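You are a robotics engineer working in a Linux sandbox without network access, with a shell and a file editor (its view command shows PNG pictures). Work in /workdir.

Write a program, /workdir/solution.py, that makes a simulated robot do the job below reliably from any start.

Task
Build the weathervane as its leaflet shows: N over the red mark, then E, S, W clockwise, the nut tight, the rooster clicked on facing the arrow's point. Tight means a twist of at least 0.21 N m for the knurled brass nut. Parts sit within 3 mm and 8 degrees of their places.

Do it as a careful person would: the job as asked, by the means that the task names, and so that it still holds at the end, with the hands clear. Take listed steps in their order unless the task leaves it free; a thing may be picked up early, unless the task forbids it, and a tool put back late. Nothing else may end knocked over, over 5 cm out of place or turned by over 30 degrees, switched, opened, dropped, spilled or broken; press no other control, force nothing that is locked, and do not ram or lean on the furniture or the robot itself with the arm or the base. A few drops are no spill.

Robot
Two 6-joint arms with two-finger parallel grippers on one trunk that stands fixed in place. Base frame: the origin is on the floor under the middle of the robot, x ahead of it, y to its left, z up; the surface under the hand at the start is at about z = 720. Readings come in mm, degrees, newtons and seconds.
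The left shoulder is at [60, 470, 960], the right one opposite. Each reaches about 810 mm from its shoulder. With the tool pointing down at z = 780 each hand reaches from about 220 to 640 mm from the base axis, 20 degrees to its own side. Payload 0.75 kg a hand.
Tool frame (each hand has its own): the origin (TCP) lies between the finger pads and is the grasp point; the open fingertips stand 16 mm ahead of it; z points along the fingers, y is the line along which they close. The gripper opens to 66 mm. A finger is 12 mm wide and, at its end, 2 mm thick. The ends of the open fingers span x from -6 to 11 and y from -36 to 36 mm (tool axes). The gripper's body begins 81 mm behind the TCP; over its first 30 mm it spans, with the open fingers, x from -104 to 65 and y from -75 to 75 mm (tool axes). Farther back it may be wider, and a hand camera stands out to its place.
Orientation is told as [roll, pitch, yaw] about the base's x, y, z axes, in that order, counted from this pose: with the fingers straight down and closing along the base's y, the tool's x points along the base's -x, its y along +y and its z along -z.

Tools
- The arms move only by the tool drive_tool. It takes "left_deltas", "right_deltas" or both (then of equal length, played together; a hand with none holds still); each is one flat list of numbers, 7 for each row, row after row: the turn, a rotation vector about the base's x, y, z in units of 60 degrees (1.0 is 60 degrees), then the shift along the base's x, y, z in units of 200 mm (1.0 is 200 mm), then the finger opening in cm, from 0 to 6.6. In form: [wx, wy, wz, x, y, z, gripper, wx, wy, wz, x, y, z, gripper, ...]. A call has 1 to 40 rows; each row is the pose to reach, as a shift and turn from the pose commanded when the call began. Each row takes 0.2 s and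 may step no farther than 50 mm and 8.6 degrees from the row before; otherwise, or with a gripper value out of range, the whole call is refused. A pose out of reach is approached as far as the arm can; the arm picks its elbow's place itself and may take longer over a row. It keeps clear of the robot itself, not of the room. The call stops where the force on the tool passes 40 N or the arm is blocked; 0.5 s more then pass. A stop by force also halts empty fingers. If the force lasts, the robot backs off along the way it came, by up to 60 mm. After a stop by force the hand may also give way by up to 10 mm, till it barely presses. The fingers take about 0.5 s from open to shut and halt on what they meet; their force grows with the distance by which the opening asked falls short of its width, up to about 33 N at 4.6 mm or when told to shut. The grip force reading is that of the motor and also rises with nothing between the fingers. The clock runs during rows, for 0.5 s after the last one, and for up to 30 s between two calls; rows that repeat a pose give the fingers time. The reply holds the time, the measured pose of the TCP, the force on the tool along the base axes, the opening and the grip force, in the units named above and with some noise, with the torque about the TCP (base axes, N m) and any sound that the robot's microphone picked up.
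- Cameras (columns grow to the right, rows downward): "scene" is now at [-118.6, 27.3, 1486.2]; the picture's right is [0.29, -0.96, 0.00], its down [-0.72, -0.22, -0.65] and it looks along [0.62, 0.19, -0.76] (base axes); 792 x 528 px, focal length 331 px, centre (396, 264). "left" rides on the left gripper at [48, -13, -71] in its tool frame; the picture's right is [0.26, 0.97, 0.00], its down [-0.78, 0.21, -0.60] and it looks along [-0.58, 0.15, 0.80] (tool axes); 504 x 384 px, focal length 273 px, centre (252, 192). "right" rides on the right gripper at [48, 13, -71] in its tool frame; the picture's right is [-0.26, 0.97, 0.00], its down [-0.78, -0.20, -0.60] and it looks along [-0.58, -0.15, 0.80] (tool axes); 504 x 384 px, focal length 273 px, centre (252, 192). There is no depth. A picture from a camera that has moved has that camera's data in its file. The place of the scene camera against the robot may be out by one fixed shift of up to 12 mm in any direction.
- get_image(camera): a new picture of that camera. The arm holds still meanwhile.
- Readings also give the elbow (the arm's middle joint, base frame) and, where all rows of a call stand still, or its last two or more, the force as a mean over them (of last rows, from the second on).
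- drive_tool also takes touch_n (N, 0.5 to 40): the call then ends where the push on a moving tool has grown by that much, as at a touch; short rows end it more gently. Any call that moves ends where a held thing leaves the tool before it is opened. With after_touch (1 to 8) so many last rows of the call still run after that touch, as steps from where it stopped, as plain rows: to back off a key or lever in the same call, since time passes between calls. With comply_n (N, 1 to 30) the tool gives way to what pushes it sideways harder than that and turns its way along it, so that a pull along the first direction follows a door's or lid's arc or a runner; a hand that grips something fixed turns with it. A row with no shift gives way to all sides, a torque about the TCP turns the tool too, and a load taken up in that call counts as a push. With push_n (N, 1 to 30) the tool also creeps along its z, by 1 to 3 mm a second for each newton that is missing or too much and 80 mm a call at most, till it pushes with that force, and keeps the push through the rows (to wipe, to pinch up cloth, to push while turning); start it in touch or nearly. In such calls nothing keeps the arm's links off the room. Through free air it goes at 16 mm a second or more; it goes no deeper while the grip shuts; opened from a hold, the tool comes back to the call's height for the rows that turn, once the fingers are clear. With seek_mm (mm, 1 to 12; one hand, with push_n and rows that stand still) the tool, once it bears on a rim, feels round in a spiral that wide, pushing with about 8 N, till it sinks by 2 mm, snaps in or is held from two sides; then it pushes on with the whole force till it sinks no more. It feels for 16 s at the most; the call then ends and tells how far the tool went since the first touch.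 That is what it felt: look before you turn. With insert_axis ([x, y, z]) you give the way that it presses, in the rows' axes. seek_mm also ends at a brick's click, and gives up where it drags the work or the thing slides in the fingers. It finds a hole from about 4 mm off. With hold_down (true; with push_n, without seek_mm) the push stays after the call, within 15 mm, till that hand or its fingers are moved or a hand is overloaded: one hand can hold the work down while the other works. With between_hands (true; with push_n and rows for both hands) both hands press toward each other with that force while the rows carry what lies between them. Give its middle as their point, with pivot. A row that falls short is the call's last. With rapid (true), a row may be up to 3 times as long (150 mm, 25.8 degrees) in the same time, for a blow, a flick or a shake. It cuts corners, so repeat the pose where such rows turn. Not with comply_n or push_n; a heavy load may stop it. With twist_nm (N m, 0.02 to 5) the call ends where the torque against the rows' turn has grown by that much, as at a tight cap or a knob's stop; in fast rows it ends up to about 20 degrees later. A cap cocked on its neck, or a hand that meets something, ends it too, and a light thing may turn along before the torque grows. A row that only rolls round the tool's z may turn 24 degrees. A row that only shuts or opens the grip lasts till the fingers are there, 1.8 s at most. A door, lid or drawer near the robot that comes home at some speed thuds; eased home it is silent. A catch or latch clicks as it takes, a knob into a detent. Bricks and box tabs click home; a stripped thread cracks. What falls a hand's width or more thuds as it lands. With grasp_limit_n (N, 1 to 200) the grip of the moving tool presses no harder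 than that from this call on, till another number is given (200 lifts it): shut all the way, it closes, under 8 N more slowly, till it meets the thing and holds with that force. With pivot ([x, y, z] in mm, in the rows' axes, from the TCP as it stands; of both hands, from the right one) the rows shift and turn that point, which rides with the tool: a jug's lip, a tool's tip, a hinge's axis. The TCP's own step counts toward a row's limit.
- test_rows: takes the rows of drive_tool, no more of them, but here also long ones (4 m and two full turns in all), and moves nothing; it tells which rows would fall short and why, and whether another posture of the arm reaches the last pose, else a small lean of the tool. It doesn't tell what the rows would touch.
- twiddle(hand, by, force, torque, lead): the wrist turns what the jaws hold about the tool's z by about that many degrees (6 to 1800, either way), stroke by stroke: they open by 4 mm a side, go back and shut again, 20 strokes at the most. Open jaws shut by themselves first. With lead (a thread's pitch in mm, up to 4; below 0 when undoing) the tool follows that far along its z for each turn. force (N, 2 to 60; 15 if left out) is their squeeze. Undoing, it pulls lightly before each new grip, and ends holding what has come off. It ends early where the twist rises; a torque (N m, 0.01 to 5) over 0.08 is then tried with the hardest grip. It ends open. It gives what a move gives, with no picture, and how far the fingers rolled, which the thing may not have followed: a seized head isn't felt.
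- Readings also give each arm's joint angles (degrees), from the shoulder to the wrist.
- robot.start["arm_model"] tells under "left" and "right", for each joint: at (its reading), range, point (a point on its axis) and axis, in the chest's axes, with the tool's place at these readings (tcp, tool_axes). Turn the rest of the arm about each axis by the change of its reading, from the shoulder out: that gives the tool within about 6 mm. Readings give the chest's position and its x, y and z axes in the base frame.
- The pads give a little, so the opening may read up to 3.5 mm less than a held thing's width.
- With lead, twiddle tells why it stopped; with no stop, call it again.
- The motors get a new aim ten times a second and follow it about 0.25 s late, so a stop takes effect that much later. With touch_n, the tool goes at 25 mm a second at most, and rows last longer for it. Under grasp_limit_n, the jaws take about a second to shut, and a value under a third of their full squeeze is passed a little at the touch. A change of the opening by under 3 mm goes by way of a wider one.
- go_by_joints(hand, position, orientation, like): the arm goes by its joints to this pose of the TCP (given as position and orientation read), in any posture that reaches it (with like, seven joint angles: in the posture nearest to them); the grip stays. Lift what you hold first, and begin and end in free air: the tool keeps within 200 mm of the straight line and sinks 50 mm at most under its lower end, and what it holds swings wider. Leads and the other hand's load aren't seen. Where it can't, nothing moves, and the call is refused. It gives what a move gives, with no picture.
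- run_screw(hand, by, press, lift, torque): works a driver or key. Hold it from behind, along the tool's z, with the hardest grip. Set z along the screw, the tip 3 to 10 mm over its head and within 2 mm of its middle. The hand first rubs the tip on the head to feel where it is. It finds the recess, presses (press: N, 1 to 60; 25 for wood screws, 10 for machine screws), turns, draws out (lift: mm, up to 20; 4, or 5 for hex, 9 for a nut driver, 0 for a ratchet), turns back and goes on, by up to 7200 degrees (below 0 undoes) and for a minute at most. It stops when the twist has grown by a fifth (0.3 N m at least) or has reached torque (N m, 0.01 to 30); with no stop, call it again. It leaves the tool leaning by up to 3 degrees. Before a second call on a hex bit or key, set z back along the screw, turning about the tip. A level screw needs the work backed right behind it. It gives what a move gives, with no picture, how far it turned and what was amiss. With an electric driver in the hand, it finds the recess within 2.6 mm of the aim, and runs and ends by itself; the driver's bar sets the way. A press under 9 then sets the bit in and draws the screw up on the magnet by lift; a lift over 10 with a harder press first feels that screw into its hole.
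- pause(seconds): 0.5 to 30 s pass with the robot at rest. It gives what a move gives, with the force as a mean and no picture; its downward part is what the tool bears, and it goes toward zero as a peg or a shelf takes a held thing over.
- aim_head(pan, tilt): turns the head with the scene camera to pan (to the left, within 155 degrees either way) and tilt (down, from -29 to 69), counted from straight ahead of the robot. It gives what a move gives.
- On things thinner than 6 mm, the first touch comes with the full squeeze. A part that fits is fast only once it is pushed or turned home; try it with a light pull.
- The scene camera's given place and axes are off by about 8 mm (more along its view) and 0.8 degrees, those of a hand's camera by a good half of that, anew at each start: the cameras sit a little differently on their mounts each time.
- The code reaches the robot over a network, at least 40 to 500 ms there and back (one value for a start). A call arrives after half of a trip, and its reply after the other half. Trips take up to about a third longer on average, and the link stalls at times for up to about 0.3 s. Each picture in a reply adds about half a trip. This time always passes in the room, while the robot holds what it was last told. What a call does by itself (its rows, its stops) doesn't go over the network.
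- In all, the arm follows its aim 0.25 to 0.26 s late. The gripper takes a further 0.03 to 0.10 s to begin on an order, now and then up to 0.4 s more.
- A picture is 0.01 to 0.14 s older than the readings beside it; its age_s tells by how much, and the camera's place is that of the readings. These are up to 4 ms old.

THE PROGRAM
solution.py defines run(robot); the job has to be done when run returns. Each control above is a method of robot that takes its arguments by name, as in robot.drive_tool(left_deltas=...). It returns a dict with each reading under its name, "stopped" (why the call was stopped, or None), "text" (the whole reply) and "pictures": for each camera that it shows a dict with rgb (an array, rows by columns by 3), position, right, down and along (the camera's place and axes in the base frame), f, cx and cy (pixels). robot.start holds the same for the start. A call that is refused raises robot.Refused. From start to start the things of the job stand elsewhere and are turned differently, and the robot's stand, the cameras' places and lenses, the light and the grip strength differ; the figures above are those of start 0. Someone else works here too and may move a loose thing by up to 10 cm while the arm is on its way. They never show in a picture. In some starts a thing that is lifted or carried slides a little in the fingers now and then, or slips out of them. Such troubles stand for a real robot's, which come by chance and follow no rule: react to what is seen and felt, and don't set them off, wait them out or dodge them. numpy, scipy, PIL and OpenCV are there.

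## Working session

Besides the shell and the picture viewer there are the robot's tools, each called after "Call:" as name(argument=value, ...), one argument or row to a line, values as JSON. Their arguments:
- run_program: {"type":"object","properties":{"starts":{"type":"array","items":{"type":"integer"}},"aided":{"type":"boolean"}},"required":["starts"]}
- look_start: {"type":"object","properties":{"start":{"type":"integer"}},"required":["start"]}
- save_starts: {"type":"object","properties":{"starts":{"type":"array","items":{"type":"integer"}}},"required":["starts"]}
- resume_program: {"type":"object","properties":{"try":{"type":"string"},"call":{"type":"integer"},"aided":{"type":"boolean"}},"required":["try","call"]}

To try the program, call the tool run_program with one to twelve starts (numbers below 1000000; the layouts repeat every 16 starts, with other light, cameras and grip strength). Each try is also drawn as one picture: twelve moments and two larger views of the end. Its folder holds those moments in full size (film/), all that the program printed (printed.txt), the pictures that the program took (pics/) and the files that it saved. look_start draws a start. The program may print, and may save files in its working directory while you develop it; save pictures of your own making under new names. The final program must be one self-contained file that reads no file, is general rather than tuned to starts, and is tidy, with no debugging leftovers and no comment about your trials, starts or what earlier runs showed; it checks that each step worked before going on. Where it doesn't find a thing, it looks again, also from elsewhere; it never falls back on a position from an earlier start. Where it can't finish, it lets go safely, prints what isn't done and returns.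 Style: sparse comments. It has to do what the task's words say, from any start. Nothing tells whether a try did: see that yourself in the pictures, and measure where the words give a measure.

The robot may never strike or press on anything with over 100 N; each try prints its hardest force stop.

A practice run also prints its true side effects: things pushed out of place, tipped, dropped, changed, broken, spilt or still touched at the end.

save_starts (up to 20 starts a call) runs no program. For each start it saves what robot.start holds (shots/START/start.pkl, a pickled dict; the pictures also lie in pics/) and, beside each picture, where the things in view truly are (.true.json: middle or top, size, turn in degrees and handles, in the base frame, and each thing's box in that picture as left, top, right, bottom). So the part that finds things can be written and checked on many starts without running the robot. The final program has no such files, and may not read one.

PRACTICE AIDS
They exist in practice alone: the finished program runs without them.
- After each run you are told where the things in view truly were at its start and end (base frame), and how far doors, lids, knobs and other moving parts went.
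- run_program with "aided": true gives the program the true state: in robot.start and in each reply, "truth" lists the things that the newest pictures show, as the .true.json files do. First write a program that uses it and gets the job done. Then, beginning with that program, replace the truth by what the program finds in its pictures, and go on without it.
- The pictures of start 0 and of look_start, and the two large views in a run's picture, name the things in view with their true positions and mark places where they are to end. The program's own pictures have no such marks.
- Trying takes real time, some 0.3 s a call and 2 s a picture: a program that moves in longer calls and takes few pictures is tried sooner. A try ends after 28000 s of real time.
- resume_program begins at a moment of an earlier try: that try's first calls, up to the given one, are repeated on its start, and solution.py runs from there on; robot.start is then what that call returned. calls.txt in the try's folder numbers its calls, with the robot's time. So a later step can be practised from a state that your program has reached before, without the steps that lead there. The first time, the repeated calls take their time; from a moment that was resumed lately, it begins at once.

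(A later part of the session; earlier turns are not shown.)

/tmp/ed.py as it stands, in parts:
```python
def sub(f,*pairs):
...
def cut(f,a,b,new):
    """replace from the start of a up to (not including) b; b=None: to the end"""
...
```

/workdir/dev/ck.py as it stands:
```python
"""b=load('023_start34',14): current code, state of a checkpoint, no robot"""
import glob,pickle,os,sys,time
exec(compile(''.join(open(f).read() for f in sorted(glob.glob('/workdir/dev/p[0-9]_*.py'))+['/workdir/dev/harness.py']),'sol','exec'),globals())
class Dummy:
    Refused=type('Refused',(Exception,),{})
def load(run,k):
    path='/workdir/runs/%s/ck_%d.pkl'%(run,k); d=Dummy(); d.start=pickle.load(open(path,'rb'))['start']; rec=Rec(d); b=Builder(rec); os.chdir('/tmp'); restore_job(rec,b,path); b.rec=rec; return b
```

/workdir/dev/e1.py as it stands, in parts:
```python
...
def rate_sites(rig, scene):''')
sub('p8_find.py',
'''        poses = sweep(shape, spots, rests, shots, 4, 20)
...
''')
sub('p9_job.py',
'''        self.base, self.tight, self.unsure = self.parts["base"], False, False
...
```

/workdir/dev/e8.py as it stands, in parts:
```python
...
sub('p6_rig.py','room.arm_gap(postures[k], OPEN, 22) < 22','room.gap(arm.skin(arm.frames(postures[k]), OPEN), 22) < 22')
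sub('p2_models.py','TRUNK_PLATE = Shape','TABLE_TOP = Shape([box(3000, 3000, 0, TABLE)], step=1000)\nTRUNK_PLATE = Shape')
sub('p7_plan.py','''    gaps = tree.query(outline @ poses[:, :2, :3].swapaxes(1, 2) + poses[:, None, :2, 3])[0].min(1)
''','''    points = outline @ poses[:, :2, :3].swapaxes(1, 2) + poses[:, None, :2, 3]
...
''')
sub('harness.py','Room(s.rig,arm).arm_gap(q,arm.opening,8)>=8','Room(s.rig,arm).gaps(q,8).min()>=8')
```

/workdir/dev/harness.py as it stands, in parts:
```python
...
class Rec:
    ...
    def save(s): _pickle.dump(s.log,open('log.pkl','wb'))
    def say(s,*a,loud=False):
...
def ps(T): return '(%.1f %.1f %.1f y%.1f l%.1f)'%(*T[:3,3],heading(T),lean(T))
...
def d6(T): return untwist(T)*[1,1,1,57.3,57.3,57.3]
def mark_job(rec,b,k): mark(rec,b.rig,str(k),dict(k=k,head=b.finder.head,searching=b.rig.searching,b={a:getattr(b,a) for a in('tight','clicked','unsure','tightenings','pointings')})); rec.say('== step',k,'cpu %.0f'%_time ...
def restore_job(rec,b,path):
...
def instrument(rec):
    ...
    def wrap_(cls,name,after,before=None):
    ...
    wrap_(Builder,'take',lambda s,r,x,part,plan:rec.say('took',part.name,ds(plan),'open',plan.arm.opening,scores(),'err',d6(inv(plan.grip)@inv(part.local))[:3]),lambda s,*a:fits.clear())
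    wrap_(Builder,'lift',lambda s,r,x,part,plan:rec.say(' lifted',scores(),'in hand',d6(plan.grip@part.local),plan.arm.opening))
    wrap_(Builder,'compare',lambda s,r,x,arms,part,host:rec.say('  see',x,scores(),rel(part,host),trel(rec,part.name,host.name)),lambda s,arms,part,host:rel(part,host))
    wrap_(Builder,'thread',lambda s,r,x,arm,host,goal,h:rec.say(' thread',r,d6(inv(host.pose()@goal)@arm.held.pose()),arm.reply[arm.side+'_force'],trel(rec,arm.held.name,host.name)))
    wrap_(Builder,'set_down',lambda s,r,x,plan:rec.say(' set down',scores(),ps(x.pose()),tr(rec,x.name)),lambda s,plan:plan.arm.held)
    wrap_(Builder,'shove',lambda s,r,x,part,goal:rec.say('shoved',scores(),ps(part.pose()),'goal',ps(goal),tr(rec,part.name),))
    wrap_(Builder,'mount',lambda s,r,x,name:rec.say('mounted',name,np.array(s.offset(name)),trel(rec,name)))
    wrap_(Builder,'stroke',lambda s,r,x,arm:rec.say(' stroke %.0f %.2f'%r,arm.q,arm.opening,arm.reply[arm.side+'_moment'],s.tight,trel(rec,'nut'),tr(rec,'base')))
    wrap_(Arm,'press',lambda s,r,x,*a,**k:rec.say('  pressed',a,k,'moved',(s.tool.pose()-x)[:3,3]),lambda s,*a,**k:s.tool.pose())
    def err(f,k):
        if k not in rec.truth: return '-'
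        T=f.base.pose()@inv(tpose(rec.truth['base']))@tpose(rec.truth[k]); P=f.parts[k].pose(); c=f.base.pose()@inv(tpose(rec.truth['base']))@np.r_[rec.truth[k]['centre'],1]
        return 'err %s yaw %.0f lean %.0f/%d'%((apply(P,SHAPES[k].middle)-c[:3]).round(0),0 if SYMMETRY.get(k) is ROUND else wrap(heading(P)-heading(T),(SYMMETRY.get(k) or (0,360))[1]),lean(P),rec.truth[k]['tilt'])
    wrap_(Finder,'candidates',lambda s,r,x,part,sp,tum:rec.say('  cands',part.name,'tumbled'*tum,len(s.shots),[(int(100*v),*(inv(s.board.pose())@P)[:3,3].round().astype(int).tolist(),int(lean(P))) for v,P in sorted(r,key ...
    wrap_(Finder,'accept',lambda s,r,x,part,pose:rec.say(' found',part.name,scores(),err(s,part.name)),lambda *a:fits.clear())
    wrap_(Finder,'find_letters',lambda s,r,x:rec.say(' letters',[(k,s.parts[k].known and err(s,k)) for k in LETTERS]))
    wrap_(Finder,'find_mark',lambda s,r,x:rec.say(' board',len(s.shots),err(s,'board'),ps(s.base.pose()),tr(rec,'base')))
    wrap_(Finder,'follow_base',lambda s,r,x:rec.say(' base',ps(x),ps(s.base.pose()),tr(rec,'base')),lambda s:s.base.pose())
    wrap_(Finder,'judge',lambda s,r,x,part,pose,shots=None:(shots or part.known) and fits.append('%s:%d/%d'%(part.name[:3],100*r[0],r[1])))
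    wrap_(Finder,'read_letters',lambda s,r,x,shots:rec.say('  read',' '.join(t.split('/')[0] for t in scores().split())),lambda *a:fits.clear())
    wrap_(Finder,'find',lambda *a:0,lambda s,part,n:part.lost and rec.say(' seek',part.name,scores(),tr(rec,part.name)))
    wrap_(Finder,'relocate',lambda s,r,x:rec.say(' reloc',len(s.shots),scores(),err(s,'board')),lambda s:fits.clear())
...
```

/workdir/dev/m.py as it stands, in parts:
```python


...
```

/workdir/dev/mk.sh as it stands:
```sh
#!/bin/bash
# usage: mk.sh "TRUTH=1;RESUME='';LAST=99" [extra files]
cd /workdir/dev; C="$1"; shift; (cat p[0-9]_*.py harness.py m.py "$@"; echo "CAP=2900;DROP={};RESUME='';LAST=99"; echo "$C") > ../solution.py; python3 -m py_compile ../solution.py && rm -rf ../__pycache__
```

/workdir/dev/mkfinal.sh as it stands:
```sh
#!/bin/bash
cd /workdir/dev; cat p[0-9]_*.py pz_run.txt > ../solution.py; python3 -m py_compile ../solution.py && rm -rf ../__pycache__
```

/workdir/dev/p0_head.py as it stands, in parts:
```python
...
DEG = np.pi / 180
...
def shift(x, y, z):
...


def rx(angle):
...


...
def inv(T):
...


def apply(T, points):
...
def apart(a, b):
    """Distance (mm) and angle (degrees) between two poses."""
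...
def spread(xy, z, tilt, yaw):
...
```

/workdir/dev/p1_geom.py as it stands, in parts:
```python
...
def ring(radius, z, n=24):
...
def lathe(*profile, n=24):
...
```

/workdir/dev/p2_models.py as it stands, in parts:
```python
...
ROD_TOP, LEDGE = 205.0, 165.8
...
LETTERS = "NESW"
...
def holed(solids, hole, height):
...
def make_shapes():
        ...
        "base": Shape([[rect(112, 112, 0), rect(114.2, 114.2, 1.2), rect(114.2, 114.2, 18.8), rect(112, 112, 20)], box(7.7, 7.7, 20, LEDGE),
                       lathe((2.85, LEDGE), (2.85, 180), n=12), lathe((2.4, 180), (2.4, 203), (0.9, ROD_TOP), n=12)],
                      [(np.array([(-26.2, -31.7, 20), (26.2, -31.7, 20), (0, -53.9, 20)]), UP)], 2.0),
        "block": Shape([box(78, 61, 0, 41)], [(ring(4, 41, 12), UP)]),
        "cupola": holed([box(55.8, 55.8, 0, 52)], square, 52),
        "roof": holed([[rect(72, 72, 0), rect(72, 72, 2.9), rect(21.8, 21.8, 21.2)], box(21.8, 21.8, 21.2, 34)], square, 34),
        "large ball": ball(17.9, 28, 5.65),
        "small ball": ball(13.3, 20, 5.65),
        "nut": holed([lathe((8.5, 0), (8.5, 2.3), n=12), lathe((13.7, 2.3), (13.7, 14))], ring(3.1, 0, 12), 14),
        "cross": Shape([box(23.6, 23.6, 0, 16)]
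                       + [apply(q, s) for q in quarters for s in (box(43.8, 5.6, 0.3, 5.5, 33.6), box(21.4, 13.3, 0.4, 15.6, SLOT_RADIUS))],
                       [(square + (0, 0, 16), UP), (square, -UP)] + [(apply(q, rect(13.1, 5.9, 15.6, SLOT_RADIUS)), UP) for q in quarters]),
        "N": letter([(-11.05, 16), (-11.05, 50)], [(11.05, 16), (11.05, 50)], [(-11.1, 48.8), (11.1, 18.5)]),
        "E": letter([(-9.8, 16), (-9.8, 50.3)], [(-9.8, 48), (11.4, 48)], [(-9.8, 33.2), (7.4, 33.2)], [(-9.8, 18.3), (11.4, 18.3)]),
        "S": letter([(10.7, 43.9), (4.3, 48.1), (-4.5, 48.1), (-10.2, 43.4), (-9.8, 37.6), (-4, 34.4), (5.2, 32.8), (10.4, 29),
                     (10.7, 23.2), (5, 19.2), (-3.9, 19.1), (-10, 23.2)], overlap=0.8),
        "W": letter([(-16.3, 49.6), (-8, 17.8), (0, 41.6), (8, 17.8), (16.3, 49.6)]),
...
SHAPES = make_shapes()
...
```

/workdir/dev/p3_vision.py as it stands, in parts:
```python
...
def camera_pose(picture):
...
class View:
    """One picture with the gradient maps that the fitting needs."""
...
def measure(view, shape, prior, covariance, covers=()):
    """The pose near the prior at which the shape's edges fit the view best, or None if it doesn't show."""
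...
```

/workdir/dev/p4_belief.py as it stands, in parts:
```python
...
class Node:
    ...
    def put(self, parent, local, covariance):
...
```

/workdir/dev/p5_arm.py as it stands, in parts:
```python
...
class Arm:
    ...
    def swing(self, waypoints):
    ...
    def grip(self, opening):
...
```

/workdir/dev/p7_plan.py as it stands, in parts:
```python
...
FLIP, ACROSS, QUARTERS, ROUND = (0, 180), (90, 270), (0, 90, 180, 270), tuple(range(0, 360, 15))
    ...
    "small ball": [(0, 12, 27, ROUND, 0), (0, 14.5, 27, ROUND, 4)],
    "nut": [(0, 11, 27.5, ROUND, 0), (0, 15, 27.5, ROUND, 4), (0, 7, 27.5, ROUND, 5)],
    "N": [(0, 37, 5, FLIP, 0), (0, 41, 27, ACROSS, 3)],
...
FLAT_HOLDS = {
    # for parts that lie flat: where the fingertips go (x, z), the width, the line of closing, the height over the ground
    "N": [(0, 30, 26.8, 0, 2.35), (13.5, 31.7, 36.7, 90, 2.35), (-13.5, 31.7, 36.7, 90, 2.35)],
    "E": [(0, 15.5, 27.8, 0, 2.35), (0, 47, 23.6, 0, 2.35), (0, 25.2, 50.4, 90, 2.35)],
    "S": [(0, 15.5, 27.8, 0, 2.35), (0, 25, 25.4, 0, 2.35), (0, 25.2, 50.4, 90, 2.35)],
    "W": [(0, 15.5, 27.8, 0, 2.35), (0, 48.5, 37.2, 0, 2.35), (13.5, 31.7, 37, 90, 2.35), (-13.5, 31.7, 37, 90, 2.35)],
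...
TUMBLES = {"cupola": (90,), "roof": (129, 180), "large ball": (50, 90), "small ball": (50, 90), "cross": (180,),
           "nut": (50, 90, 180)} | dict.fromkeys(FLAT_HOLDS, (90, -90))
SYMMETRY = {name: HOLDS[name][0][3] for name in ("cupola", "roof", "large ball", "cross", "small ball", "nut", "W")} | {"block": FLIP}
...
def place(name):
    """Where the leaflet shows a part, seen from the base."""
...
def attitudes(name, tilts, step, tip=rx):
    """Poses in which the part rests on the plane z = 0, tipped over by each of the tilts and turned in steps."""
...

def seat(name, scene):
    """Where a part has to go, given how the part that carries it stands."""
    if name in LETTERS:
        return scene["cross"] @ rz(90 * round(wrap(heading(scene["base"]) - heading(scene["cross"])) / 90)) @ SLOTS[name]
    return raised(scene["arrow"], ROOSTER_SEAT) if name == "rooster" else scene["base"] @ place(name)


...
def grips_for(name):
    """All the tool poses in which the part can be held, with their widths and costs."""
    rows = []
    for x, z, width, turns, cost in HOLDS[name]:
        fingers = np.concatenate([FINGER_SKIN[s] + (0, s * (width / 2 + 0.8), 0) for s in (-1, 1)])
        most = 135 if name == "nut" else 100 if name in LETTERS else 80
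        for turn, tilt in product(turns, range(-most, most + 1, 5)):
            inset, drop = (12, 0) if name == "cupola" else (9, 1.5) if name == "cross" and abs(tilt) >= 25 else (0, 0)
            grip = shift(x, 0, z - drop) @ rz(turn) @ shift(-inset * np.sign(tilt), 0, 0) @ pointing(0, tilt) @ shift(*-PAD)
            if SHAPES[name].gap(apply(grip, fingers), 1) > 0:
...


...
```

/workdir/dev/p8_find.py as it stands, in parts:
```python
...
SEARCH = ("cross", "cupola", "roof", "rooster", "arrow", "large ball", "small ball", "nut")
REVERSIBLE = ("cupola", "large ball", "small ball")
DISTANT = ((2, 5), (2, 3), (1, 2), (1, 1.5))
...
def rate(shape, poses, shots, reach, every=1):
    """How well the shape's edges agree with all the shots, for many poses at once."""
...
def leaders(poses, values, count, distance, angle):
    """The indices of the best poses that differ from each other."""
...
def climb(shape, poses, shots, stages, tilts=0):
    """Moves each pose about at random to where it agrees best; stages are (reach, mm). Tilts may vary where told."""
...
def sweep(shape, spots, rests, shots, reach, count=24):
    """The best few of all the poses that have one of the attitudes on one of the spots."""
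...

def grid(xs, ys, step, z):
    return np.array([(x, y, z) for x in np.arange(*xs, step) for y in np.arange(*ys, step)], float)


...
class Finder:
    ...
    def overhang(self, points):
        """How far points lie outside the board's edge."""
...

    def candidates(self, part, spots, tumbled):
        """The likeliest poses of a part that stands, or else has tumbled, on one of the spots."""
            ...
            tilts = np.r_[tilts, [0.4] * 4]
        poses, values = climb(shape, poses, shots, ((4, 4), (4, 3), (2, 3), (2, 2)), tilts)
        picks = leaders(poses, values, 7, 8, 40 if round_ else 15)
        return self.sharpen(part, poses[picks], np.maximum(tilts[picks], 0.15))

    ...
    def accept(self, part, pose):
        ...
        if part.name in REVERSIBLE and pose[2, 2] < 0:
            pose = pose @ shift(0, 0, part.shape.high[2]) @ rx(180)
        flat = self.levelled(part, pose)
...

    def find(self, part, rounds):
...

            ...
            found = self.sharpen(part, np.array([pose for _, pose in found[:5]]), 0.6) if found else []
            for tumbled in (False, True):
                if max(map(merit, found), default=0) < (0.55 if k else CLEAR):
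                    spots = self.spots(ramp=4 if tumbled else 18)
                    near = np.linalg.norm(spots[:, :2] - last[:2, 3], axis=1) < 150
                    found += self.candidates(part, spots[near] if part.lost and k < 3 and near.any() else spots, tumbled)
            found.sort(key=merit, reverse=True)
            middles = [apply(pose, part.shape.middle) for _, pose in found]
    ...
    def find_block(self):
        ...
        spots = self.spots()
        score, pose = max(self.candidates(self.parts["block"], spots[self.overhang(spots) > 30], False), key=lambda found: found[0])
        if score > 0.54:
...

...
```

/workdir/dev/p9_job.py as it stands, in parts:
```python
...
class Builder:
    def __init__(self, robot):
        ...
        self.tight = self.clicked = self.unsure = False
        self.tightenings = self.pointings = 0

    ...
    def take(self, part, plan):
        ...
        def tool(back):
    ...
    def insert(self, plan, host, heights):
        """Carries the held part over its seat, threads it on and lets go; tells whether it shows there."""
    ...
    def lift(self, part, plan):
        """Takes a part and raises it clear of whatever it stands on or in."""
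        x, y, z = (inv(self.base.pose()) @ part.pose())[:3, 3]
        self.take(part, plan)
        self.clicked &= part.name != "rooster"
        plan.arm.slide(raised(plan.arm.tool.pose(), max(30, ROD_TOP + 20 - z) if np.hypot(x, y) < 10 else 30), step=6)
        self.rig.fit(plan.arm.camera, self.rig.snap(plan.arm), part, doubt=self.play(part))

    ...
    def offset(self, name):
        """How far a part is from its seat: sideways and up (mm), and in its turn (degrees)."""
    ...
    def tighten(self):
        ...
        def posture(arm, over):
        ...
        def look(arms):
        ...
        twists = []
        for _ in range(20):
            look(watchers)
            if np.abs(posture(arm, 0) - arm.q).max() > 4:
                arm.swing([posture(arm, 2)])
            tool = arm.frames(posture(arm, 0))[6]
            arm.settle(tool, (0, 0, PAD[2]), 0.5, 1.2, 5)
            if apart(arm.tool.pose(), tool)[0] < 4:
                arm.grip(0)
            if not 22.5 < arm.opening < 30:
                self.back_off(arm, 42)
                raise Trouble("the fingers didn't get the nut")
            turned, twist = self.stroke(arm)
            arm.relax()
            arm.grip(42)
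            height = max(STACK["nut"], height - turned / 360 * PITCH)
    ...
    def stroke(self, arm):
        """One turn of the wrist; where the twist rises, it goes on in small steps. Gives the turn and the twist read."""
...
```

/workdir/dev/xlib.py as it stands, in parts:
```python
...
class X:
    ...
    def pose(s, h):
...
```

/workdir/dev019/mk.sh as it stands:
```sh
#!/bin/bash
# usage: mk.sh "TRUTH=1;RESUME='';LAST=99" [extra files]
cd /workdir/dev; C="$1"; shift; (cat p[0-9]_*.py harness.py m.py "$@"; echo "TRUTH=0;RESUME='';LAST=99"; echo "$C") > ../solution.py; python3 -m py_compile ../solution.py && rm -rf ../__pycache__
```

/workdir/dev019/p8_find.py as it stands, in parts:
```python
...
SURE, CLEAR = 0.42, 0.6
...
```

```bash
cd /workdir/dev; cat > w3.py <<'E'
from ck import *
from PIL import Image
log=pickle.load(open('/workdir/runs/024_start42/log.pkl','rb')); b=load('024_start42',2); T=b.rig.parts['nut'].pose(); print(ps(T))
rows=[]
for i,(n,kw,r) in enumerate(log):
    for k,p in (r.get('pictures') or {}).items():
        if k=='scene': continue
        C=camera_pose(p); m=apply(inv(C),apply(T,(0,0,7)))
        if m[2]>50:
            u,v=p['cx']+p['f']*m[0]/m[2],p['cy']+p['f']*m[1]/m[2]
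            if 40<u<460 and 40<v<340: rows.append((np.linalg.norm(m),math.degrees(math.asin((C[2,3]-T[2,3])/np.linalg.norm(m))),i,k,u,v))
rows.sort(key=lambda r:r[0]/math.cos(r[1]*DEG)); ims=[]
for d,e,i,k,u,v in rows[:8]:
    print(int(d),int(e),i,k); im=cv2.imdecode(log[i][2]['pictures'][k]['rgb'],1); u,v=int(u),int(v)
    ims.append(cv2.resize(im[v-40:v+40,u-40:u+40][::-1,::-1],(320,320),interpolation=cv2.INTER_CUBIC))
Image.fromarray(np.vstack([np.hstack(ims[:4]),np.hstack(ims[4:])])).save('/workdir/pics/a.png')
E
python3 w3.py
```

```text
(360.2 -21.1 729.1 y-19.3 l0.4)Traceback (most recent call last):
  File "/workdir/dev/w3.py", line 11, in <module>
    if 40<u<460 and 40<v<340: rows.append((np.linalg.norm(m),math.degrees(math.asin((C[2,3]-T[2,3])/np.linalg.norm(m))),i,k,u,v))
                                                                          ~~~~~~~~~^^^^^^^^^^^^^^^^^^^^^^^^^^^^^^^^^^^
ValueError: math domain error
```

View /workdir/pics/a.png

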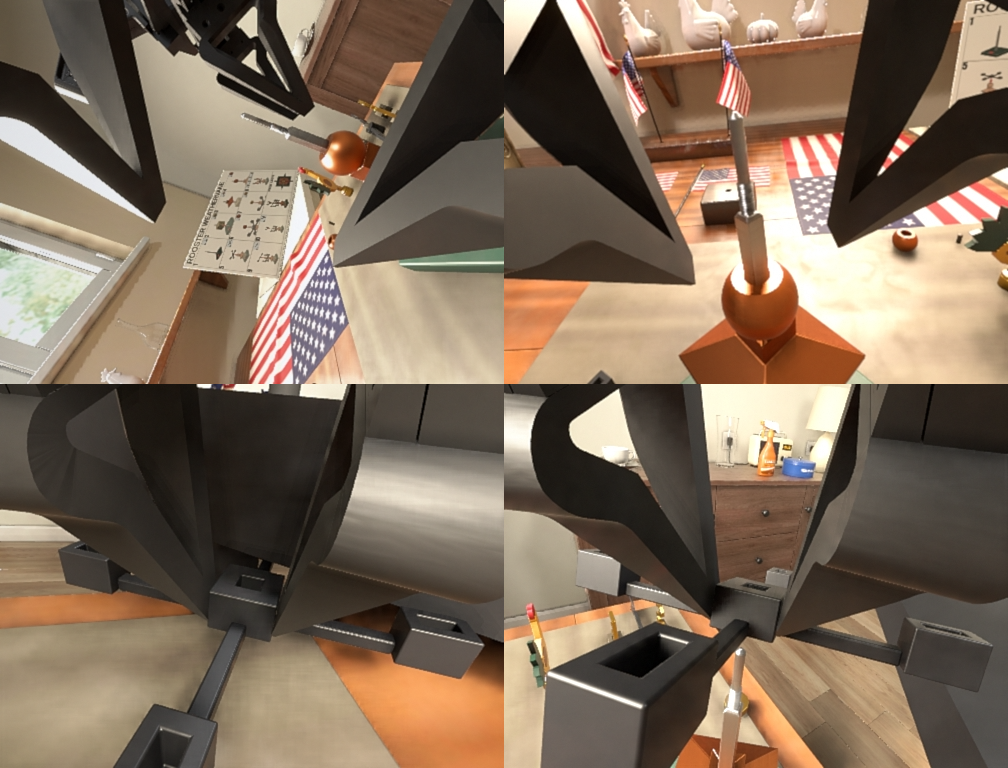

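```bash
cd /workdir/dev; sed -i 's|math.asin((C\[2,3\]-T\[2,3\])/np.linalg.norm(m))|math.asin((C[2,3]-T[2,3]-7)/np.linalg.norm(m)*.999)|' w3.py; python3 w3.py
```

```text
(360.2 -21.1 729.1 y-19.3 l0.4)
196 24 178 right
220 25 171 right
203 43 49 right
167 54 45 right
250 33 47 right
295 19 52 left
308 33 235 right
311 33 218 right
```

View /workdir/pics/a.png

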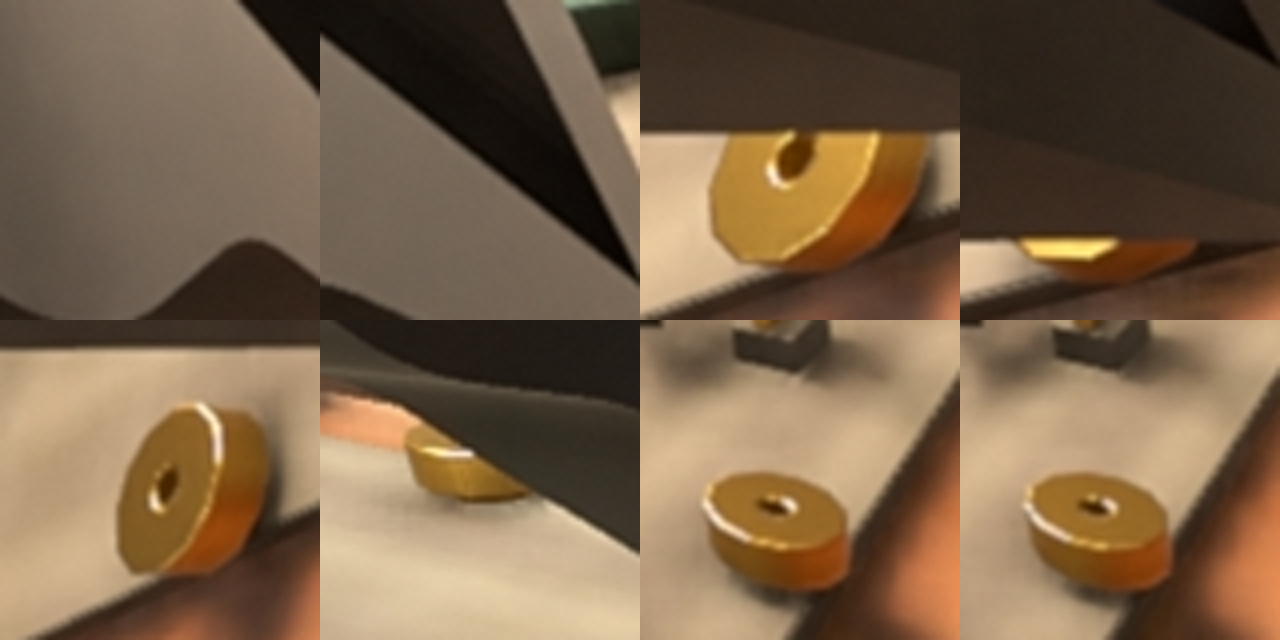

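```bash
cd /workdir/dev; grep -n "def measure" -A42 p3_vision.py; grep -n "class View" -A22 p3_vision.py
```

```text
141:def measure(view, shape, prior, covariance, covers=()):
142-    """The pose near the prior at which the shape's edges fit the view best, or None if it doesn't show."""
143-    trace = Trace(view, shape, prior, covers, 240)
144-    if trace.length < 25:
145-        return None
146-    values, vectors = np.linalg.eigh(covariance)
147-    root = vectors * np.sqrt(np.maximum(values, 1e-12))
148-    pixels, normals, rate = trace.at(prior)
149-    flow = rate @ root
150-    doubt = np.sqrt((flow ** 2).sum((1, 2)) @ trace.weight)
151-    starts = np.zeros((1, 6))
152-    if doubt > 1.5:
153-        rng = np.random.default_rng(0)
154-        cloud = rng.normal(size=(int(np.clip(25 * doubt ** 2, 400, 4000)), 6)) * 1.3
155-        metric = np.einsum("n,nij,nik->jk", trace.weight, flow, flow)
156-        for reach in (4, 4, 2, 2, 1) if doubt > 5 else (2, 2, 1):
157-            moved = pixels[::2] + np.tensordot(cloud, flow[::2], (1, 2))
158-            value = 60 * trace.agreement(moved, normals, reach, 2) - 0.5 * (cloud ** 2).sum(1)
159-            leaders = []
160-            for _ in range(16):
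161-                leaders.append(cloud[value.argmax()])
162-                apart = cloud - leaders[-1]
163-                value[((apart @ metric) * apart).sum(1) < (reach + 0.5) ** 2] = -1e9
164-            jitter = np.linalg.cholesky(np.linalg.inv(metric / (0.55 * reach) ** 2 + 4 * np.eye(6)))
165-            cloud = np.r_[leaders, np.repeat(leaders, 40, 0) + rng.normal(size=(640, 6)) @ jitter.T]
166-        starts = np.r_[starts, leaders[:4]]
167-    z, _ = max((polish(trace, prior, root, z, [(4, (2, 1.4, 1)), (2, (1, 0.8))]) for z in starts),
168-               key=lambda found: found[1].merit)
169-    trace = Trace(view, shape, prior @ twist(root @ z), covers)
170-    if trace.length < 25:
171-        return None
172-    return polish(trace, prior, root, z, [(3, (1.2, 1, 0.8)), (2, (0.8, 0.7, 0.7))])[1]
13:class View:
14-    """One picture with the gradient maps that the fitting needs."""
15-
16-    def __init__(self, picture):
17-        self.rgb = np.ascontiguousarray(picture["rgb"])
18-        self.f = float(picture["f"])
19-        self.centre = np.array([picture["cx"], picture["cy"]]) - 0.5
20-        self.size = np.array(self.rgb.shape[1::-1])
21-        self.told = camera_pose(picture)
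22-        smooth = cv2.GaussianBlur(self.rgb.astype(np.float32), (0, 0), 0.7)
23-        gain = 140 / (cv2.GaussianBlur(smooth.mean(2), (0, 0), 2.5)[..., None] + 40)
24-        self.gx = cv2.Scharr(smooth, -1, 1, 0) * gain / 32
25-        self.gy = cv2.Scharr(smooth, -1, 0, 1) * gain / 32
26-        self.maps = {}
27-
28-    def project(self, points):
29-        return points[..., :2] / np.maximum(points[..., 2:], 1.0) * self.f + self.centre
30-
31-    def rays(self, pixels):
32-        flat = (np.asarray(pixels, float) - self.centre) / self.f
33-        return np.concatenate([flat, np.ones_like(flat[..., :1])], -1)
34-
35-    def holds(self, pixels, border=3):
```

```bash
cd /workdir/dev; cat > w4.py <<'E'
from ck import *
log=pickle.load(open('/workdir/runs/024_start42/log.pkl','rb')); b=load('024_start42',2); T=b.rig.parts['nut'].pose()
views=[]
for i,(n,kw,r) in enumerate(log):
    for k,p in (r.get('pictures') or {}).items():
        if k=='scene': continue
        C=camera_pose(p); m=apply(inv(C),apply(T,(0,0,7)))
        if m[2]>50 and np.linalg.norm(m)<330:
            u,v=p['cx']+p['f']*m[0]/m[2],p['cy']+p['f']*m[1]/m[2]
            if 30<u<470 and 30<v<350: views.append((i,View({**p,'rgb':cv2.imdecode(p['rgb'],1)}),inv(C)@T,math.degrees(math.asin((C[2,3]-T[2,3]-7)/np.linalg.norm(m)*.999))))
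hs=(2.3,3,4,5,6)
for i,v,prior,e in views:
    row=[]
    for h in hs:
        sh=holed([lathe((8.5,0),(8.5,h),n=12),lathe((13.7,h),(13.7,14))],ring(3.1,0,12),14)
        f=measure(v,sh,prior,spread(7,7,2,1)); row.append(int(100*f.score) if f else 0)
    if max(row)>55: print(i,int(e),int(np.linalg.norm(prior[:3,3])),row)
E
python3 w4.py
```

```text
10 79 224 [87, 87, 87, 87, 87]
33 57 272 [72, 74, 75, 76, 75]
43 41 315 [72, 74, 75, 74, 71]
47 33 254 [81, 81, 84, 82, 75]
96 68 305 [70, 72, 75, 77, 79]
215 33 316 [76, 76, 81, 78, 72]
218 33 315 [76, 77, 81, 79, 72]
235 33 312 [77, 76, 82, 80, 73]
253 66 243 [79, 79, 80, 80, 79]
296 66 243 [79, 79, 79, 79, 80]
322 66 242 [80, 80, 80, 80, 79]
348 66 241 [79, 79, 80, 80, 79]
```

```bash
cd /workdir/dev; cat > /tmp/e2.py <<'E'
import sys; sys.path.insert(0,'/workdir/dev')
from ed import *
sub('p2_models.py','''lathe((8.5, 0), (8.5, 2.3), n=12), lathe((13.7, 2.3), (13.7, 14))''','''lathe((8.5, 0), (8.5, 4), n=12), lathe((13.7, 4), (13.7, 14))''')
sub('p7_plan.py',
'''        most = 135 if name == "nut" else 100 if name in LETTERS else 80
        for turn, tilt in product(turns, range(-most, most + 1, 5)):''',
'''        most = 100 if name in ("nut", *LETTERS) else 80
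        for turn, tilt in product(turns, range(-most, most + 1, 5)):''',
''', (0, 7, 27.5, ROUND, 5)],''','''],''',
'''def seat(name, scene):''','''def upturned(name, pose):
    return pose @ shift(0, 0, SHAPES[name].high[2]) @ rx(180)


def seat(name, scene):''')
sub('p8_find.py',
'''REVERSIBLE = ("cupola", "large ball", "small ball")''','''REVERSIBLE = ("cupola", "large ball", "small ball", "nut")
STANDING, TUMBLED, PROPPED = range(3)''',
'''pose = pose @ shift(0, 0, part.shape.high[2]) @ rx(180)''','''pose = upturned(part.name, pose)''',
'''def grid(xs, ys, step, z):''','''def bearings(name, kind):
    """The attitudes to search for. A propped part leans on something or stands on an edge."""
    step = min(30 if SYMMETRY.get(name) is ROUND else 15, 700 / SHAPES[name].radius)
    if kind != PROPPED:
        return attitudes(name, TUMBLES[name] if kind == TUMBLED else (0,), step)
    tilts = (30, 60, -30, -60) if name in FLAT_HOLDS else (25, 65, 155)
    return attitudes(name, tilts, step) + attitudes(name, (90, -90, 180) if name in LETTERS else (), step, ry)


def grid(xs, ys, step, z):''',
'''self.overhang(spots) > 30], False)''','''self.overhang(spots) > 30], STANDING)''',
'''            for tumbled in (False, True):
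                if max(map(merit, found), default=0) < (0.55 if k else CLEAR):
                    spots = self.spots(ramp=4 if tumbled else 18)
                    near = np.linalg.norm(spots[:, :2] - last[:2, 3], axis=1) < 150
                    found += self.candidates(part, spots[near] if part.lost and k < 3 and near.any() else spots, tumbled)
''','''            nearby = part.lost and k < 3
            for kind in (STANDING, TUMBLED, PROPPED)[:2 + nearby]:
                if max(map(merit, found), default=0) < (0.7 if nearby and part.name in LETTERS else 0.55 if k else CLEAR):
                    spots = self.spots(ramp=18 if kind == STANDING else 4)
                    near = np.linalg.norm(spots[:, :2] - last[:2, 3], axis=1) < (110 if kind == PROPPED else 150)
                    found += self.candidates(part, spots[near] if nearby and near.any() else spots, kind)
''')
cut('p8_find.py','    def candidates(self','        poses, values = climb(shape, poses, shots, ((4, 4)','''    def candidates(self, part, spots, kind):
        """The likeliest poses of one kind for a part on one of the spots."""
        shape, shots, perches = part.shape, self.shots, self.perches(part.name)
        held = part.name in LETTERS and kind == STANDING and not part.lost
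        poses = np.zeros((0, 4, 4)) if held else sweep(shape, spots, bearings(part.name, kind), shots, 4, 40 if kind == PROPPED else 20)
        tilts = (kind != STANDING) | part.lost | (np.abs(self.overhang(poses[:, :3, 3])) < shape.radius)
        if len(perches) and kind == STANDING:
            poses = np.r_[poses, perches[leaders(perches, rate(shape, perches, shots, 2, 2), 4, 5, 20)]]
            tilts = np.r_[tilts, [0.4] * 4]
''')
sub('p8_find.py','''8, 40 if round_ else 15)''','''8, 40 if SYMMETRY.get(part.name) is ROUND else 15)''')
sub('p9_job.py',
'''self.tightenings = self.pointings = 0''','''self.strokes = self.tightenings = self.pointings = 0''',
'''        x, y, z = (inv(self.base.pose()) @ part.pose())[:3, 3]
        self.take(part, plan)''','''        local = inv(self.base.pose()) @ part.pose()
        on_rod, low = np.hypot(*local[:2, 3]) < 10, apply(local, part.shape.corners)[:, 2].min()
        self.take(part, plan)''',
'''max(30, ROD_TOP + 20 - z) if np.hypot(x, y) < 10 else 30)''','''max(30, on_rod * (ROD_TOP + 20 - low)))''',
'''        for _ in range(20):
            look(watchers)
            if np.abs''','''        for _ in range(20):
            look(watchers)
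            if not self.strokes and self.offset("nut")[1] < 0:
                nut.put(base, upturned("nut", place("nut")), spread(0.5, 1, 1, 15))
                nut.built = False
                print("Setback: the nut is upside down and slid past its thread")
                return
            if np.abs''',
'''            if apart(arm.tool.pose(), tool)[0] < 4:
                arm.grip(0)
            if not 22.5''','''            if apart(arm.tool.pose(), tool)[0] > 4:
                arm.swing([posture(arm, 12)])
                continue
            arm.grip(0)
            if not 22.5''',
'''            turned, twist = self.stroke(arm)
''','''            turned, twist = self.stroke(arm)
            self.strokes += 1
''')
sub('harness.py',"('tight','clicked','unsure','tightenings','pointings')","('tight','clicked','unsure','strokes','tightenings','pointings')",
"'tumbled'*tum,","['','tumbled','propped'][tum],",
"    wrap_(Arm,'press',","    wrap_(Arm,'settle',lambda s,r,x,tool,*a,**k:apart(s.tool.pose(),tool)[0]>4 and rec.say('  unsettled',(s.tool.pose()-tool)[:3,3],s.q,s.reply[s.side+'_force']))\n    wrap_(Arm,'press',")
E
python3 /tmp/e2.py; grep -n "def find(" -A32 p8_find.py | sed -n 10,24p; grep -n "== step [78]\b" ../runs/024_start39/trace.txt; grep -n "== step" ../runs/024_start{37,50,35,24}/trace.txt | grep "step \(9\|10\|11\) " ; grep -h DROP ../runs/024_start{37,50,35,24}/trace.txt
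```

```text
382-        if part.lost and last[2, 3] > TABLE + 100 and np.linalg.norm((last - self.base.pose())[:2, 3]) < 90:
383-            inspected.append(apply(last, part.shape.middle))
384-            self.inspect(inspected[0])
385-        for k in range(rounds):
386-            if k == 1 and part.lost:
387-                self.fill_gaps()
388-            found = self.sharpen(part, np.array([pose for _, pose in found[:5]]), 0.6) if found else []
389-            nearby = part.lost and k < 3
390-            for kind in (STANDING, TUMBLED, PROPPED)[:2 + nearby]:
391-                if max(map(merit, found), default=0) < (0.7 if nearby and part.name in LETTERS else 0.55 if k else CLEAR):
392-                    spots = self.spots(ramp=18 if kind == STANDING else 4)
393-                    near = np.linalg.norm(spots[:, :2] - last[:2, 3], axis=1) < (110 if kind == PROPPED else 150)
394-                    found += self.candidates(part, spots[near] if nearby and near.any() else spots, kind)
395-            found.sort(key=merit, reverse=True)
396-            middles = [apply(pose, part.shape.middle) for _, pose in found]
78:[241 623s 1620r] == step 7 cpu 207
99:[319 843s 1894r] == step 8 cpu 249
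../runs/024_start37/trace.txt:117:[414 919s 2156r] == step 9 cpu 246
../runs/024_start37/trace.txt:128:[451 985s 2233r] == step 10 cpu 254
../runs/024_start37/trace.txt:137:[479 1039s 2293r] == step 11 cpu 264
../runs/024_start50/trace.txt:124:[428 1054s 2386r] == step 9 cpu 313
../runs/024_start50/trace.txt:133:[458 1113s 2457r] == step 10 cpu 322
../runs/024_start50/trace.txt:142:[487 1168s 2537r] == step 11 cpu 330
../runs/024_start35/trace.txt:141:[461 1081s 2274r] == step 9 cpu 249
../runs/024_start35/trace.txt:162:[539 1286s 2527r] == step 10 cpu 301
../runs/024_start35/trace.txt:173:[570 1350s 2630r] == step 11 cpu 309
../runs/024_start24/trace.txt:138:[519 1377s 2598r] == step 9 cpu 319
../runs/024_start24/trace.txt:147:[551 1447s 2677r] == step 10 cpu 325
../runs/024_start24/trace.txt:158:[585 1517s 2767r] == step 11 cpu 332
[491 1061s 2314r] DROP S (294.7 -153.4 775.1 y-89.2 l1.6)
[529 1247s 2628r] DROP S (472.6 -54.0 770.8 y-45.4 l0.8)
[472 1104s 2294r] DROP N (274.1 -55.1 776.6 y-88.9 l1.4)
[600 1550s 2795r] DROP E (373.3 -154.5 780.1 y-88.6 l1.7)
```

```bash
cd /workdir/dev; ./mk.sh "RESUME='/workdir/runs/024_start39/ck_8.pkl';LAST=10;CAP=1500;DROP={}"
```

```text
(no output)
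```

Call:
resume_program(
  try="024_start39",
  call=319,
  aided=true,
)

```text
start 39: the program ran to its end; ended at 1484 s after 236 calls; force stops 0; side effects: none; picture: runs/025_start39/film.png
truly, at the start (base frame, mm): weathervane base middle [490.0, 10.0, 831.0], turned -90.0 degrees; louvred cupola middle [507.0, 219.0, 755.0], turned 83.0 degrees; copper roof middle [604.0, 239.0, 743.0], turned 30.0 degrees; large copper ball middle [537.0, 107.0, 743.0], turned 159.0 degrees; compass cross middle [370.0, 180.0, 737.0], turned -90.0 degrees; small copper ball middle [266.0, -248.0, 730.0], turned 42.0 degrees; north letter middle [323.0, -120.0, 754.0], turned -90.0 degrees; east letter middle [385.0, -190.0, 754.0], turned -90.0 degrees; south letter middle [323.0, -190.0, 754.0], turned -90.0 degrees; west letter middle [385.0, -120.0, 754.0], turned -90.0 degrees; vane arrow middle [531.0, -177.0, 746.0], turned 94.0 degrees; knurled brass nut middle [452.0, -283.0, 727.0], turned -173.0 degrees; painted rooster middle [460.0, -149.0, 777.0], turned -90.0 degrees; grey parts board middle [420.0, 10.0, 730.0], turned -90.0 degrees; single flag base middle [640.0, 125.0, 741.0], turned -90.0 degrees
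truly, at the end (base frame, mm): weathervane base middle [351.0, 2.0, 831.0], turned -120.0 degrees; louvred cupola middle [352.0, 2.0, 775.0], turned -31.0 degrees; copper roof middle [352.0, 2.0, 818.0], turned -120.0 degrees; large copper ball middle [352.0, 2.0, 849.0], turned 36.0 degrees; compass cross middle [352.0, 2.0, 871.0], turned 149.0 degrees; small copper ball middle [351.0, 2.0, 889.0], turned -28.0 degrees; north letter middle [324.0, -122.0, 754.0], turned -90.0 degrees; east letter middle [386.0, -192.0, 754.0], turned -90.0 degrees; south letter middle [324.0, -192.0, 754.0], turned -90.0 degrees; west letter middle [386.0, -122.0, 754.0], turned -90.0 degrees; vane arrow middle [532.0, -179.0, 746.0], turned 94.0 degrees; knurled brass nut middle [351.0, 2.0, 906.0], turned -173.0 degrees; painted rooster middle [461.0, -151.0, 777.0], turned -90.0 degrees; long-staffed vintage flag cloth middle [624.0, 555.0, 1067.0]
Setback: the nut is upside down and slid past its thread
Setback: the fingers didn't get the nut
555 calls ["the N isn't in its slot", "the E isn't in its slot", "the S isn't in its slot", "the W isn't in its slot", "the arrow isn't on", "the rooster isn't on"]
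```

```bash
cd /workdir/runs/025_start39; grep -v wring trace.txt | cut -c1-215 | head -70
```

```text
[0 840s 0r] will drop set()
[320 847s 4r] MOVED nut true [481.0, -283.0, 733.0] yaw -157.0 tilt 90 z [715.0, 751.0] from [334.0, 6.0, 906.0]
[322 852s 11r]   see (0.0 0.0 170.0 y0.0 l0.0) L.van:78 L.bas:75 L.nut:25 L.rod:84 (0.0 0.0 170.0 y0.0 l0.0) T(225 229 -3 y-49 l90)
[326 860s 19r]   see (0.0 0.0 170.0 y0.0 l0.0) R.van:65 L.van:76 R.bas:66 R.nut:53 R.rod:60 L.bas:76 L.nut:32 L.rod:85 (0.9 -3.3 167.3 y3.9 l3.9) T(225 229 -3 y-49 l90)
[326 860s 19r] == step 9 cpu 2
[340 896s 60r] RAISE the fingers didn't get the nut L.nut:52
[340 896s 60r] TROUBLE None L.nut:52 [None, None]
[342 901s 66r]  base (338.2 7.7 728.5 y-107.5 l0.1) (352.8 13.7 728.5 y-119.6 l0.1) base true [350.0, 8.0, 831.0] yaw -120.0 tilt 0 z [729.0, 934.0]
[365 976s 130r]  reloc 10 R.bas:- R.bas:- R.bas:- R.bas:- L.boa:83 L.boa:81 L.boa:88 L.boa:80 L.boa:71 R.boa:66 R.boa:82 R.boa:65 R.boa:76 R.boa:74 err [1. 2. 0.] yaw 0 lean 0/0
[365 976s 131r]  seek nut nut:11/181 N:59/601 E:61/942 S:68/799 W:54/728 arr:65/2012 roo:62/2058 nut true [481.0, -283.0, 733.0] yaw -157.0 tilt 90 z [715.0, 751.0]
[370 994s 145r]   cands nut  12 [(30, 70, -182, -4, 72), (27, 58, -195, -2, 17), (22, 65, -75, 5, 42)]
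[370 994s 146r]   cands nut tumbled 12 [(31, 70, -177, 10, 72), (27, 65, -72, 27, 119), (26, 81, -63, 15, 42)]
[370 994s 147r]   cands nut propped 12 [(34, 84, -69, 18, 59), (28, 52, -112, 9, 57), (26, 55, -104, 6, 56)]
[375 1018s 163r]   cands nut  14 [(32, 45, -107, 4, 34), (28, 70, -182, -4, 73), (28, 63, -80, 4, 42)]
[375 1018s 165r]   cands nut tumbled 14 [(36, 55, -94, 6, 40), (35, 46, -116, 9, 60), (34, 63, -75, 28, 115)]
[375 1018s 166r]   cands nut propped 14 [(36, 45, -113, 7, 42), (35, 42, -118, 8, 39), (35, 42, -119, 6, 43)]
[375 1018s 169r]   cands nut  14 [(32, 45, -107, 4, 34), (28, 70, -182, -4, 73), (28, 63, -80, 4, 42)]
[375 1018s 170r]   cands nut tumbled 14 [(36, 55, -94, 6, 40), (35, 46, -116, 9, 60), (34, 63, -75, 28, 115)]
[375 1018s 172r]   cands nut propped 14 [(36, 45, -113, 7, 42), (35, 42, -118, 8, 39), (35, 42, -119, 6, 43)]
[375 1018s 174r]   cands nut  14 [(41, 62, 225, -5, 15), (40, 92, 255, -5, 16), (34, 35, 248, 1, 7)]
[375 1018s 178r]   cands nut tumbled 14 [(52, 287, 58, 13, 87), (50, 302, 65, 14, 89), (42, 305, 58, 10, 68)]
[379 1041s 193r]   cands nut  16 [(41, 62, 225, -5, 15), (38, 299, 64, -1, 10), (34, 35, 248, 1, 7)]
[379 1041s 197r]   cands nut tumbled 16 [(55, 287, 57, 14, 88), (52, 303, 65, 13, 85), (36, -89, 198, 14, 104)]
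[383 1054s 207r]   cands nut  18 [(38, 299, 64, -1, 10), (34, 7, 160, -1, 33), (32, 16, 269, 10, 14)]
[383 1054s 212r]   cands nut tumbled 18 [(55, 287, 57, 14, 88), (52, 303, 65, 13, 85), (36, -89, 198, 14, 104)]
[387 1070s 225r]   cands nut  20 [(38, 296, 65, 0, 17), (34, 7, 160, -1, 33), (34, 61, 225, -5, 22)]
[387 1070s 230r]   cands nut tumbled 20 [(58, 288, 57, 14, 88), (41, 290, 63, 6, 50), (41, 299, 66, 5, 31)]
[387 1070s 230r]  found nut R.nut:59 R.nut:61 R.nut:- R.nut:- L.nut:72 L.nut:- R.nut:- R.nut:54 R.nut:69 R.nut:58 R.nut:- R.nut:- R.nut:71 R.nut:67 err [1. 0. 0.] yaw 0 lean 90/90
[387 1070s 230r]  stocked 
[394 1091s 246r] took nut R50 w28 x0(1.0) open 25.2 R.nut:78 R.E:- R.arr:- R.roo:- err [-0.5 -0.4  0.8]
[396 1093s 249r]  lifted R.nut:82 in hand [-0.   0.9 -0.1 -0.6  0.2 -1.1] 25.2
[398 1100s 258r]   see (-0.5 -0.4 228.8 y179.8 l0.8) R.van:- R.bas:61 R.nut:86 R.rod:61 (-0.6 -0.0 228.0 y178.6 l1.3) T(0 -1 227 y-9 l1)
[401 1106s 266r]   see (0.0 -0.5 226.4 y178.7 l1.1) L.van:73 R.van:- L.bas:80 L.nut:76 L.rod:86 R.bas:60 R.nut:87 R.rod:60 (-0.0 -1.2 226.2 y178.9 l1.2) T(1 -2 225 y-9 l0)
[406 1113s 274r]   see (-0.3 -0.4 210.7 y-179.6 l0.1) L.van:72 R.van:- L.bas:79 L.nut:66 L.rod:79 R.bas:59 R.nut:88 R.rod:57 (0.1 -0.9 210.6 y-179.9 l0.1) T(0 -1 209 y-7 l1)
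[412 1126s 286r]  thread True [ 0.2 -0.1  0.5 -0.4 -0.1 -0.2] [-0.6, -1.5, 6.9] T(0 0 176 y-7 l0)
[417 1131s 296r]   see (-0.0 -0.1 176.0 y180.0 l0.0) L.van:72 R.van:- L.bas:79 L.nut:79 L.rod:84 R.bas:63 R.nut:71 R.rod:65 (-0.1 0.1 175.9 y179.7 l0.7) T(0 0 176 y-7 l0)
[417 1131s 296r] mounted nut [0.1 5.9 0.6] T(0 0 176 y-7 l0)
[417 1131s 296r] == step 10 cpu 51
[420 1146s 306r]   see (0.0 0.0 175.9 y0.0 l0.0) L.van:73 L.bas:76 L.nut:78 L.rod:78 (0.1 -0.1 175.1 y1.5 l0.1) T(0 0 176 y-7 l0)
[424 1154s 314r]   see (0.0 0.0 175.9 y0.0 l0.0) R.van:65 L.van:74 R.bas:68 R.nut:68 R.rod:- L.bas:78 L.nut:79 L.rod:81 (0.4 0.0 176.2 y15.3 l0.1) T(0 0 176 y-7 l0)
[429 1172s 341r]  stroke 280 0.00 [-57.6  42.1  51.1  -1.2  86.9 139.8] 25.1 [-0.15, -0.25, 0.02] False T(0 0 175 y78 l0) base true [349.0, 7.0, 831.0] yaw -121.0 tilt 0 z [729.0, 934.0]
[435 1185s 357r]   see (0.0 0.0 175.1 y0.0 l0.0) R.van:64 L.van:73 R.bas:68 R.nut:64 R.rod:- L.bas:76 L.nut:77 L.rod:76 (0.4 0.1 175.4 y9.1 l0.1) T(0 0 175 y78 l0)
[440 1206s 385r]  stroke 280 0.00 [-57.3  42.3  51.   -2.2  86.8 139.8] 24.8 [0.3, 0.09, 0.08] False T(0 0 174 y169 l0) base true [349.0, 7.0, 831.0] yaw -121.0 tilt 0 z [729.0, 934.0]
[446 1218s 398r]   see (0.0 0.0 174.4 y0.0 l0.0) R.van:64 L.van:72 R.bas:68 R.nut:64 R.rod:- L.bas:79 L.nut:73 L.rod:78 (0.4 0.2 174.4 y0.4 l0.1) T(0 0 174 y169 l0)
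[451 1236s 434r]  stroke 279 0.00 [-57.6  43.1  49.7  -1.2  87.5 139.7] 25.0 [0.32, 0.12, 0.07] False T(0 0 174 y-101 l0) base true [350.0, 6.0, 831.0] yaw -121.0 tilt 0 z [729.0, 934.0]
[457 1249s 456r]   see (0.0 0.0 173.6 y0.0 l0.0) R.van:66 L.van:73 R.bas:68 R.nut:78 R.rod:- L.bas:77 L.nut:77 L.rod:78 (0.5 0.6 173.9 y6.7 l1.9) T(0 0 174 y-101 l0)
[465 1274s 507r]  stroke 279 0.00 [-57.8  43.   49.3  -0.9  87.9 139.5] 25.0 [-0.16, -0.26, 0.09] False T(0 0 173 y-12 l0) base true [350.0, 5.0, 831.0] yaw -121.0 tilt 0 z [729.0, 934.0]
[471 1286s 526r]   see (0.0 0.0 172.8 y0.0 l0.0) R.van:64 L.van:74 R.bas:68 R.nut:58 R.rod:- L.bas:77 L.nut:76 L.rod:78 (0.3 0.1 173.1 y-1.2 l0.1) T(0 0 173 y-11 l0)
[477 1305s 567r]  stroke 280 0.00 [-57.6  44.3  48.2  -1.3  88.1 139.9] 25.0 [0.61, 0.16, 0.03] False T(0 0 172 y78 l0) base true [351.0, 3.0, 831.0] yaw -120.0 tilt 0 z [729.0, 934.0]
[483 1318s 587r]   see (0.0 0.0 172.0 y0.0 l0.0) R.van:66 L.van:75 R.bas:69 R.nut:73 R.rod:- L.bas:78 L.nut:72 L.rod:81 (0.5 0.6 172.7 y12.0 l1.9) T(0 0 172 y78 l0)
[491 1341s 629r]  stroke 280 0.00 [-57.6  44.5  47.8  -1.4  88.5 139.7] 24.9 [0.59, 0.13, 0.03] False T(0 0 171 y167 l0) base true [351.0, 3.0, 831.0] yaw -120.0 tilt 0 z [729.0, 934.0]
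[497 1353s 648r]   see (0.0 0.0 171.2 y0.0 l0.0) R.van:65 L.van:75 R.bas:69 R.nut:70 R.rod:- L.bas:79 L.nut:75 L.rod:82 (0.6 0.5 171.8 y3.2 l1.7) T(0 0 171 y167 l0)
[505 1376s 689r]  stroke 279 0.00 [-57.6  45.   47.5  -1.6  88.8 140. ] 25.1 [0.33, 0.12, 0.06] False T(0 0 171 y-103 l0) base true [351.0, 2.0, 831.0] yaw -120.0 tilt 0 z [729.0, 934.0]
[511 1389s 705r]   see (0.0 0.0 170.5 y0.0 l0.0) R.van:67 L.van:75 R.bas:69 R.nut:65 R.rod:- L.bas:75 L.nut:74 L.rod:84 (0.9 0.5 170.9 y-1.5 l1.7) T(0 0 171 y-103 l0)
[516 1400s 714r]   unsettled [ 0.8 -0.3  4.2] [ -57.7   45.4   45.5   -1.1   90.6 -139.9] [-2.2, 4.1, -0.2]
[519 1401s 718r]   see (0.0 0.0 170.5 y0.0 l0.0) R.van:67 L.van:76 R.bas:69 R.nut:58 R.rod:- L.bas:75 L.nut:76 L.rod:80 (0.4 0.1 170.9 y0.2 l0.0) T(0 0 171 y-103 l0)
[524 1418s 745r]  stroke 280 0.00 [-57.8  43.8  49.3  -1.   87.  139.7] 24.9 [0.6, 0.18, 0.09] False T(0 0 170 y-13 l0) base true [351.0, 2.0, 831.0] yaw -120.0 tilt 0 z [729.0, 934.0]
[530 1431s 759r]   see (0.0 0.0 170.0 y0.0 l0.0) R.van:67 L.van:73 R.bas:68 R.nut:69 R.rod:- L.bas:79 L.nut:75 L.rod:83 (0.9 0.5 170.3 y-1.8 l2.0) T(0 0 170 y-13 l0)
[537 1447s 774r] !! drive_tool ['stopped in row 7 (left hand): the torque grew by the amount asked; the commanded pose is now the measured one']
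[548 1465s 812r]  stroke 65 0.38 [-58.3  44.9  47.   -1.   89.3 -74.7] 25.2 [-0.6, -0.05, 0.41] False T(0 0 170 y-53 l0) base true [351.0, 2.0, 831.0] yaw -120.0 tilt 0 z [729.0, 934.0]
[553 1470s 820r]   see (0.0 0.0 170.0 y0.0 l0.0) R.van:67 L.van:76 R.bas:69 R.nut:71 R.rod:88 L.bas:73 L.nut:85 L.rod:76 (0.6 0.3 169.0 y-1.3 l3.2) T(0 0 170 y-53 l0)
[553 1470s 820r] == step 11 cpu 58
[553 1470s 820r] TROUBLE None  [None, None]
```

```bash
cd /workdir/dev; ./mkfinal.sh; rm -rf ../dev026; mkdir ../dev026; cp p[0-9]_*.py harness.py m.py ../dev026/; wc ../solution.py; python3 -m pyflakes ../solution.py 2>&1 | head; grep -n "truth\|pickle\|open(" ../solution.py | head
```

```text
  2630  16472 132026 ../solution.py
python3.13: No module named pyflakes
```

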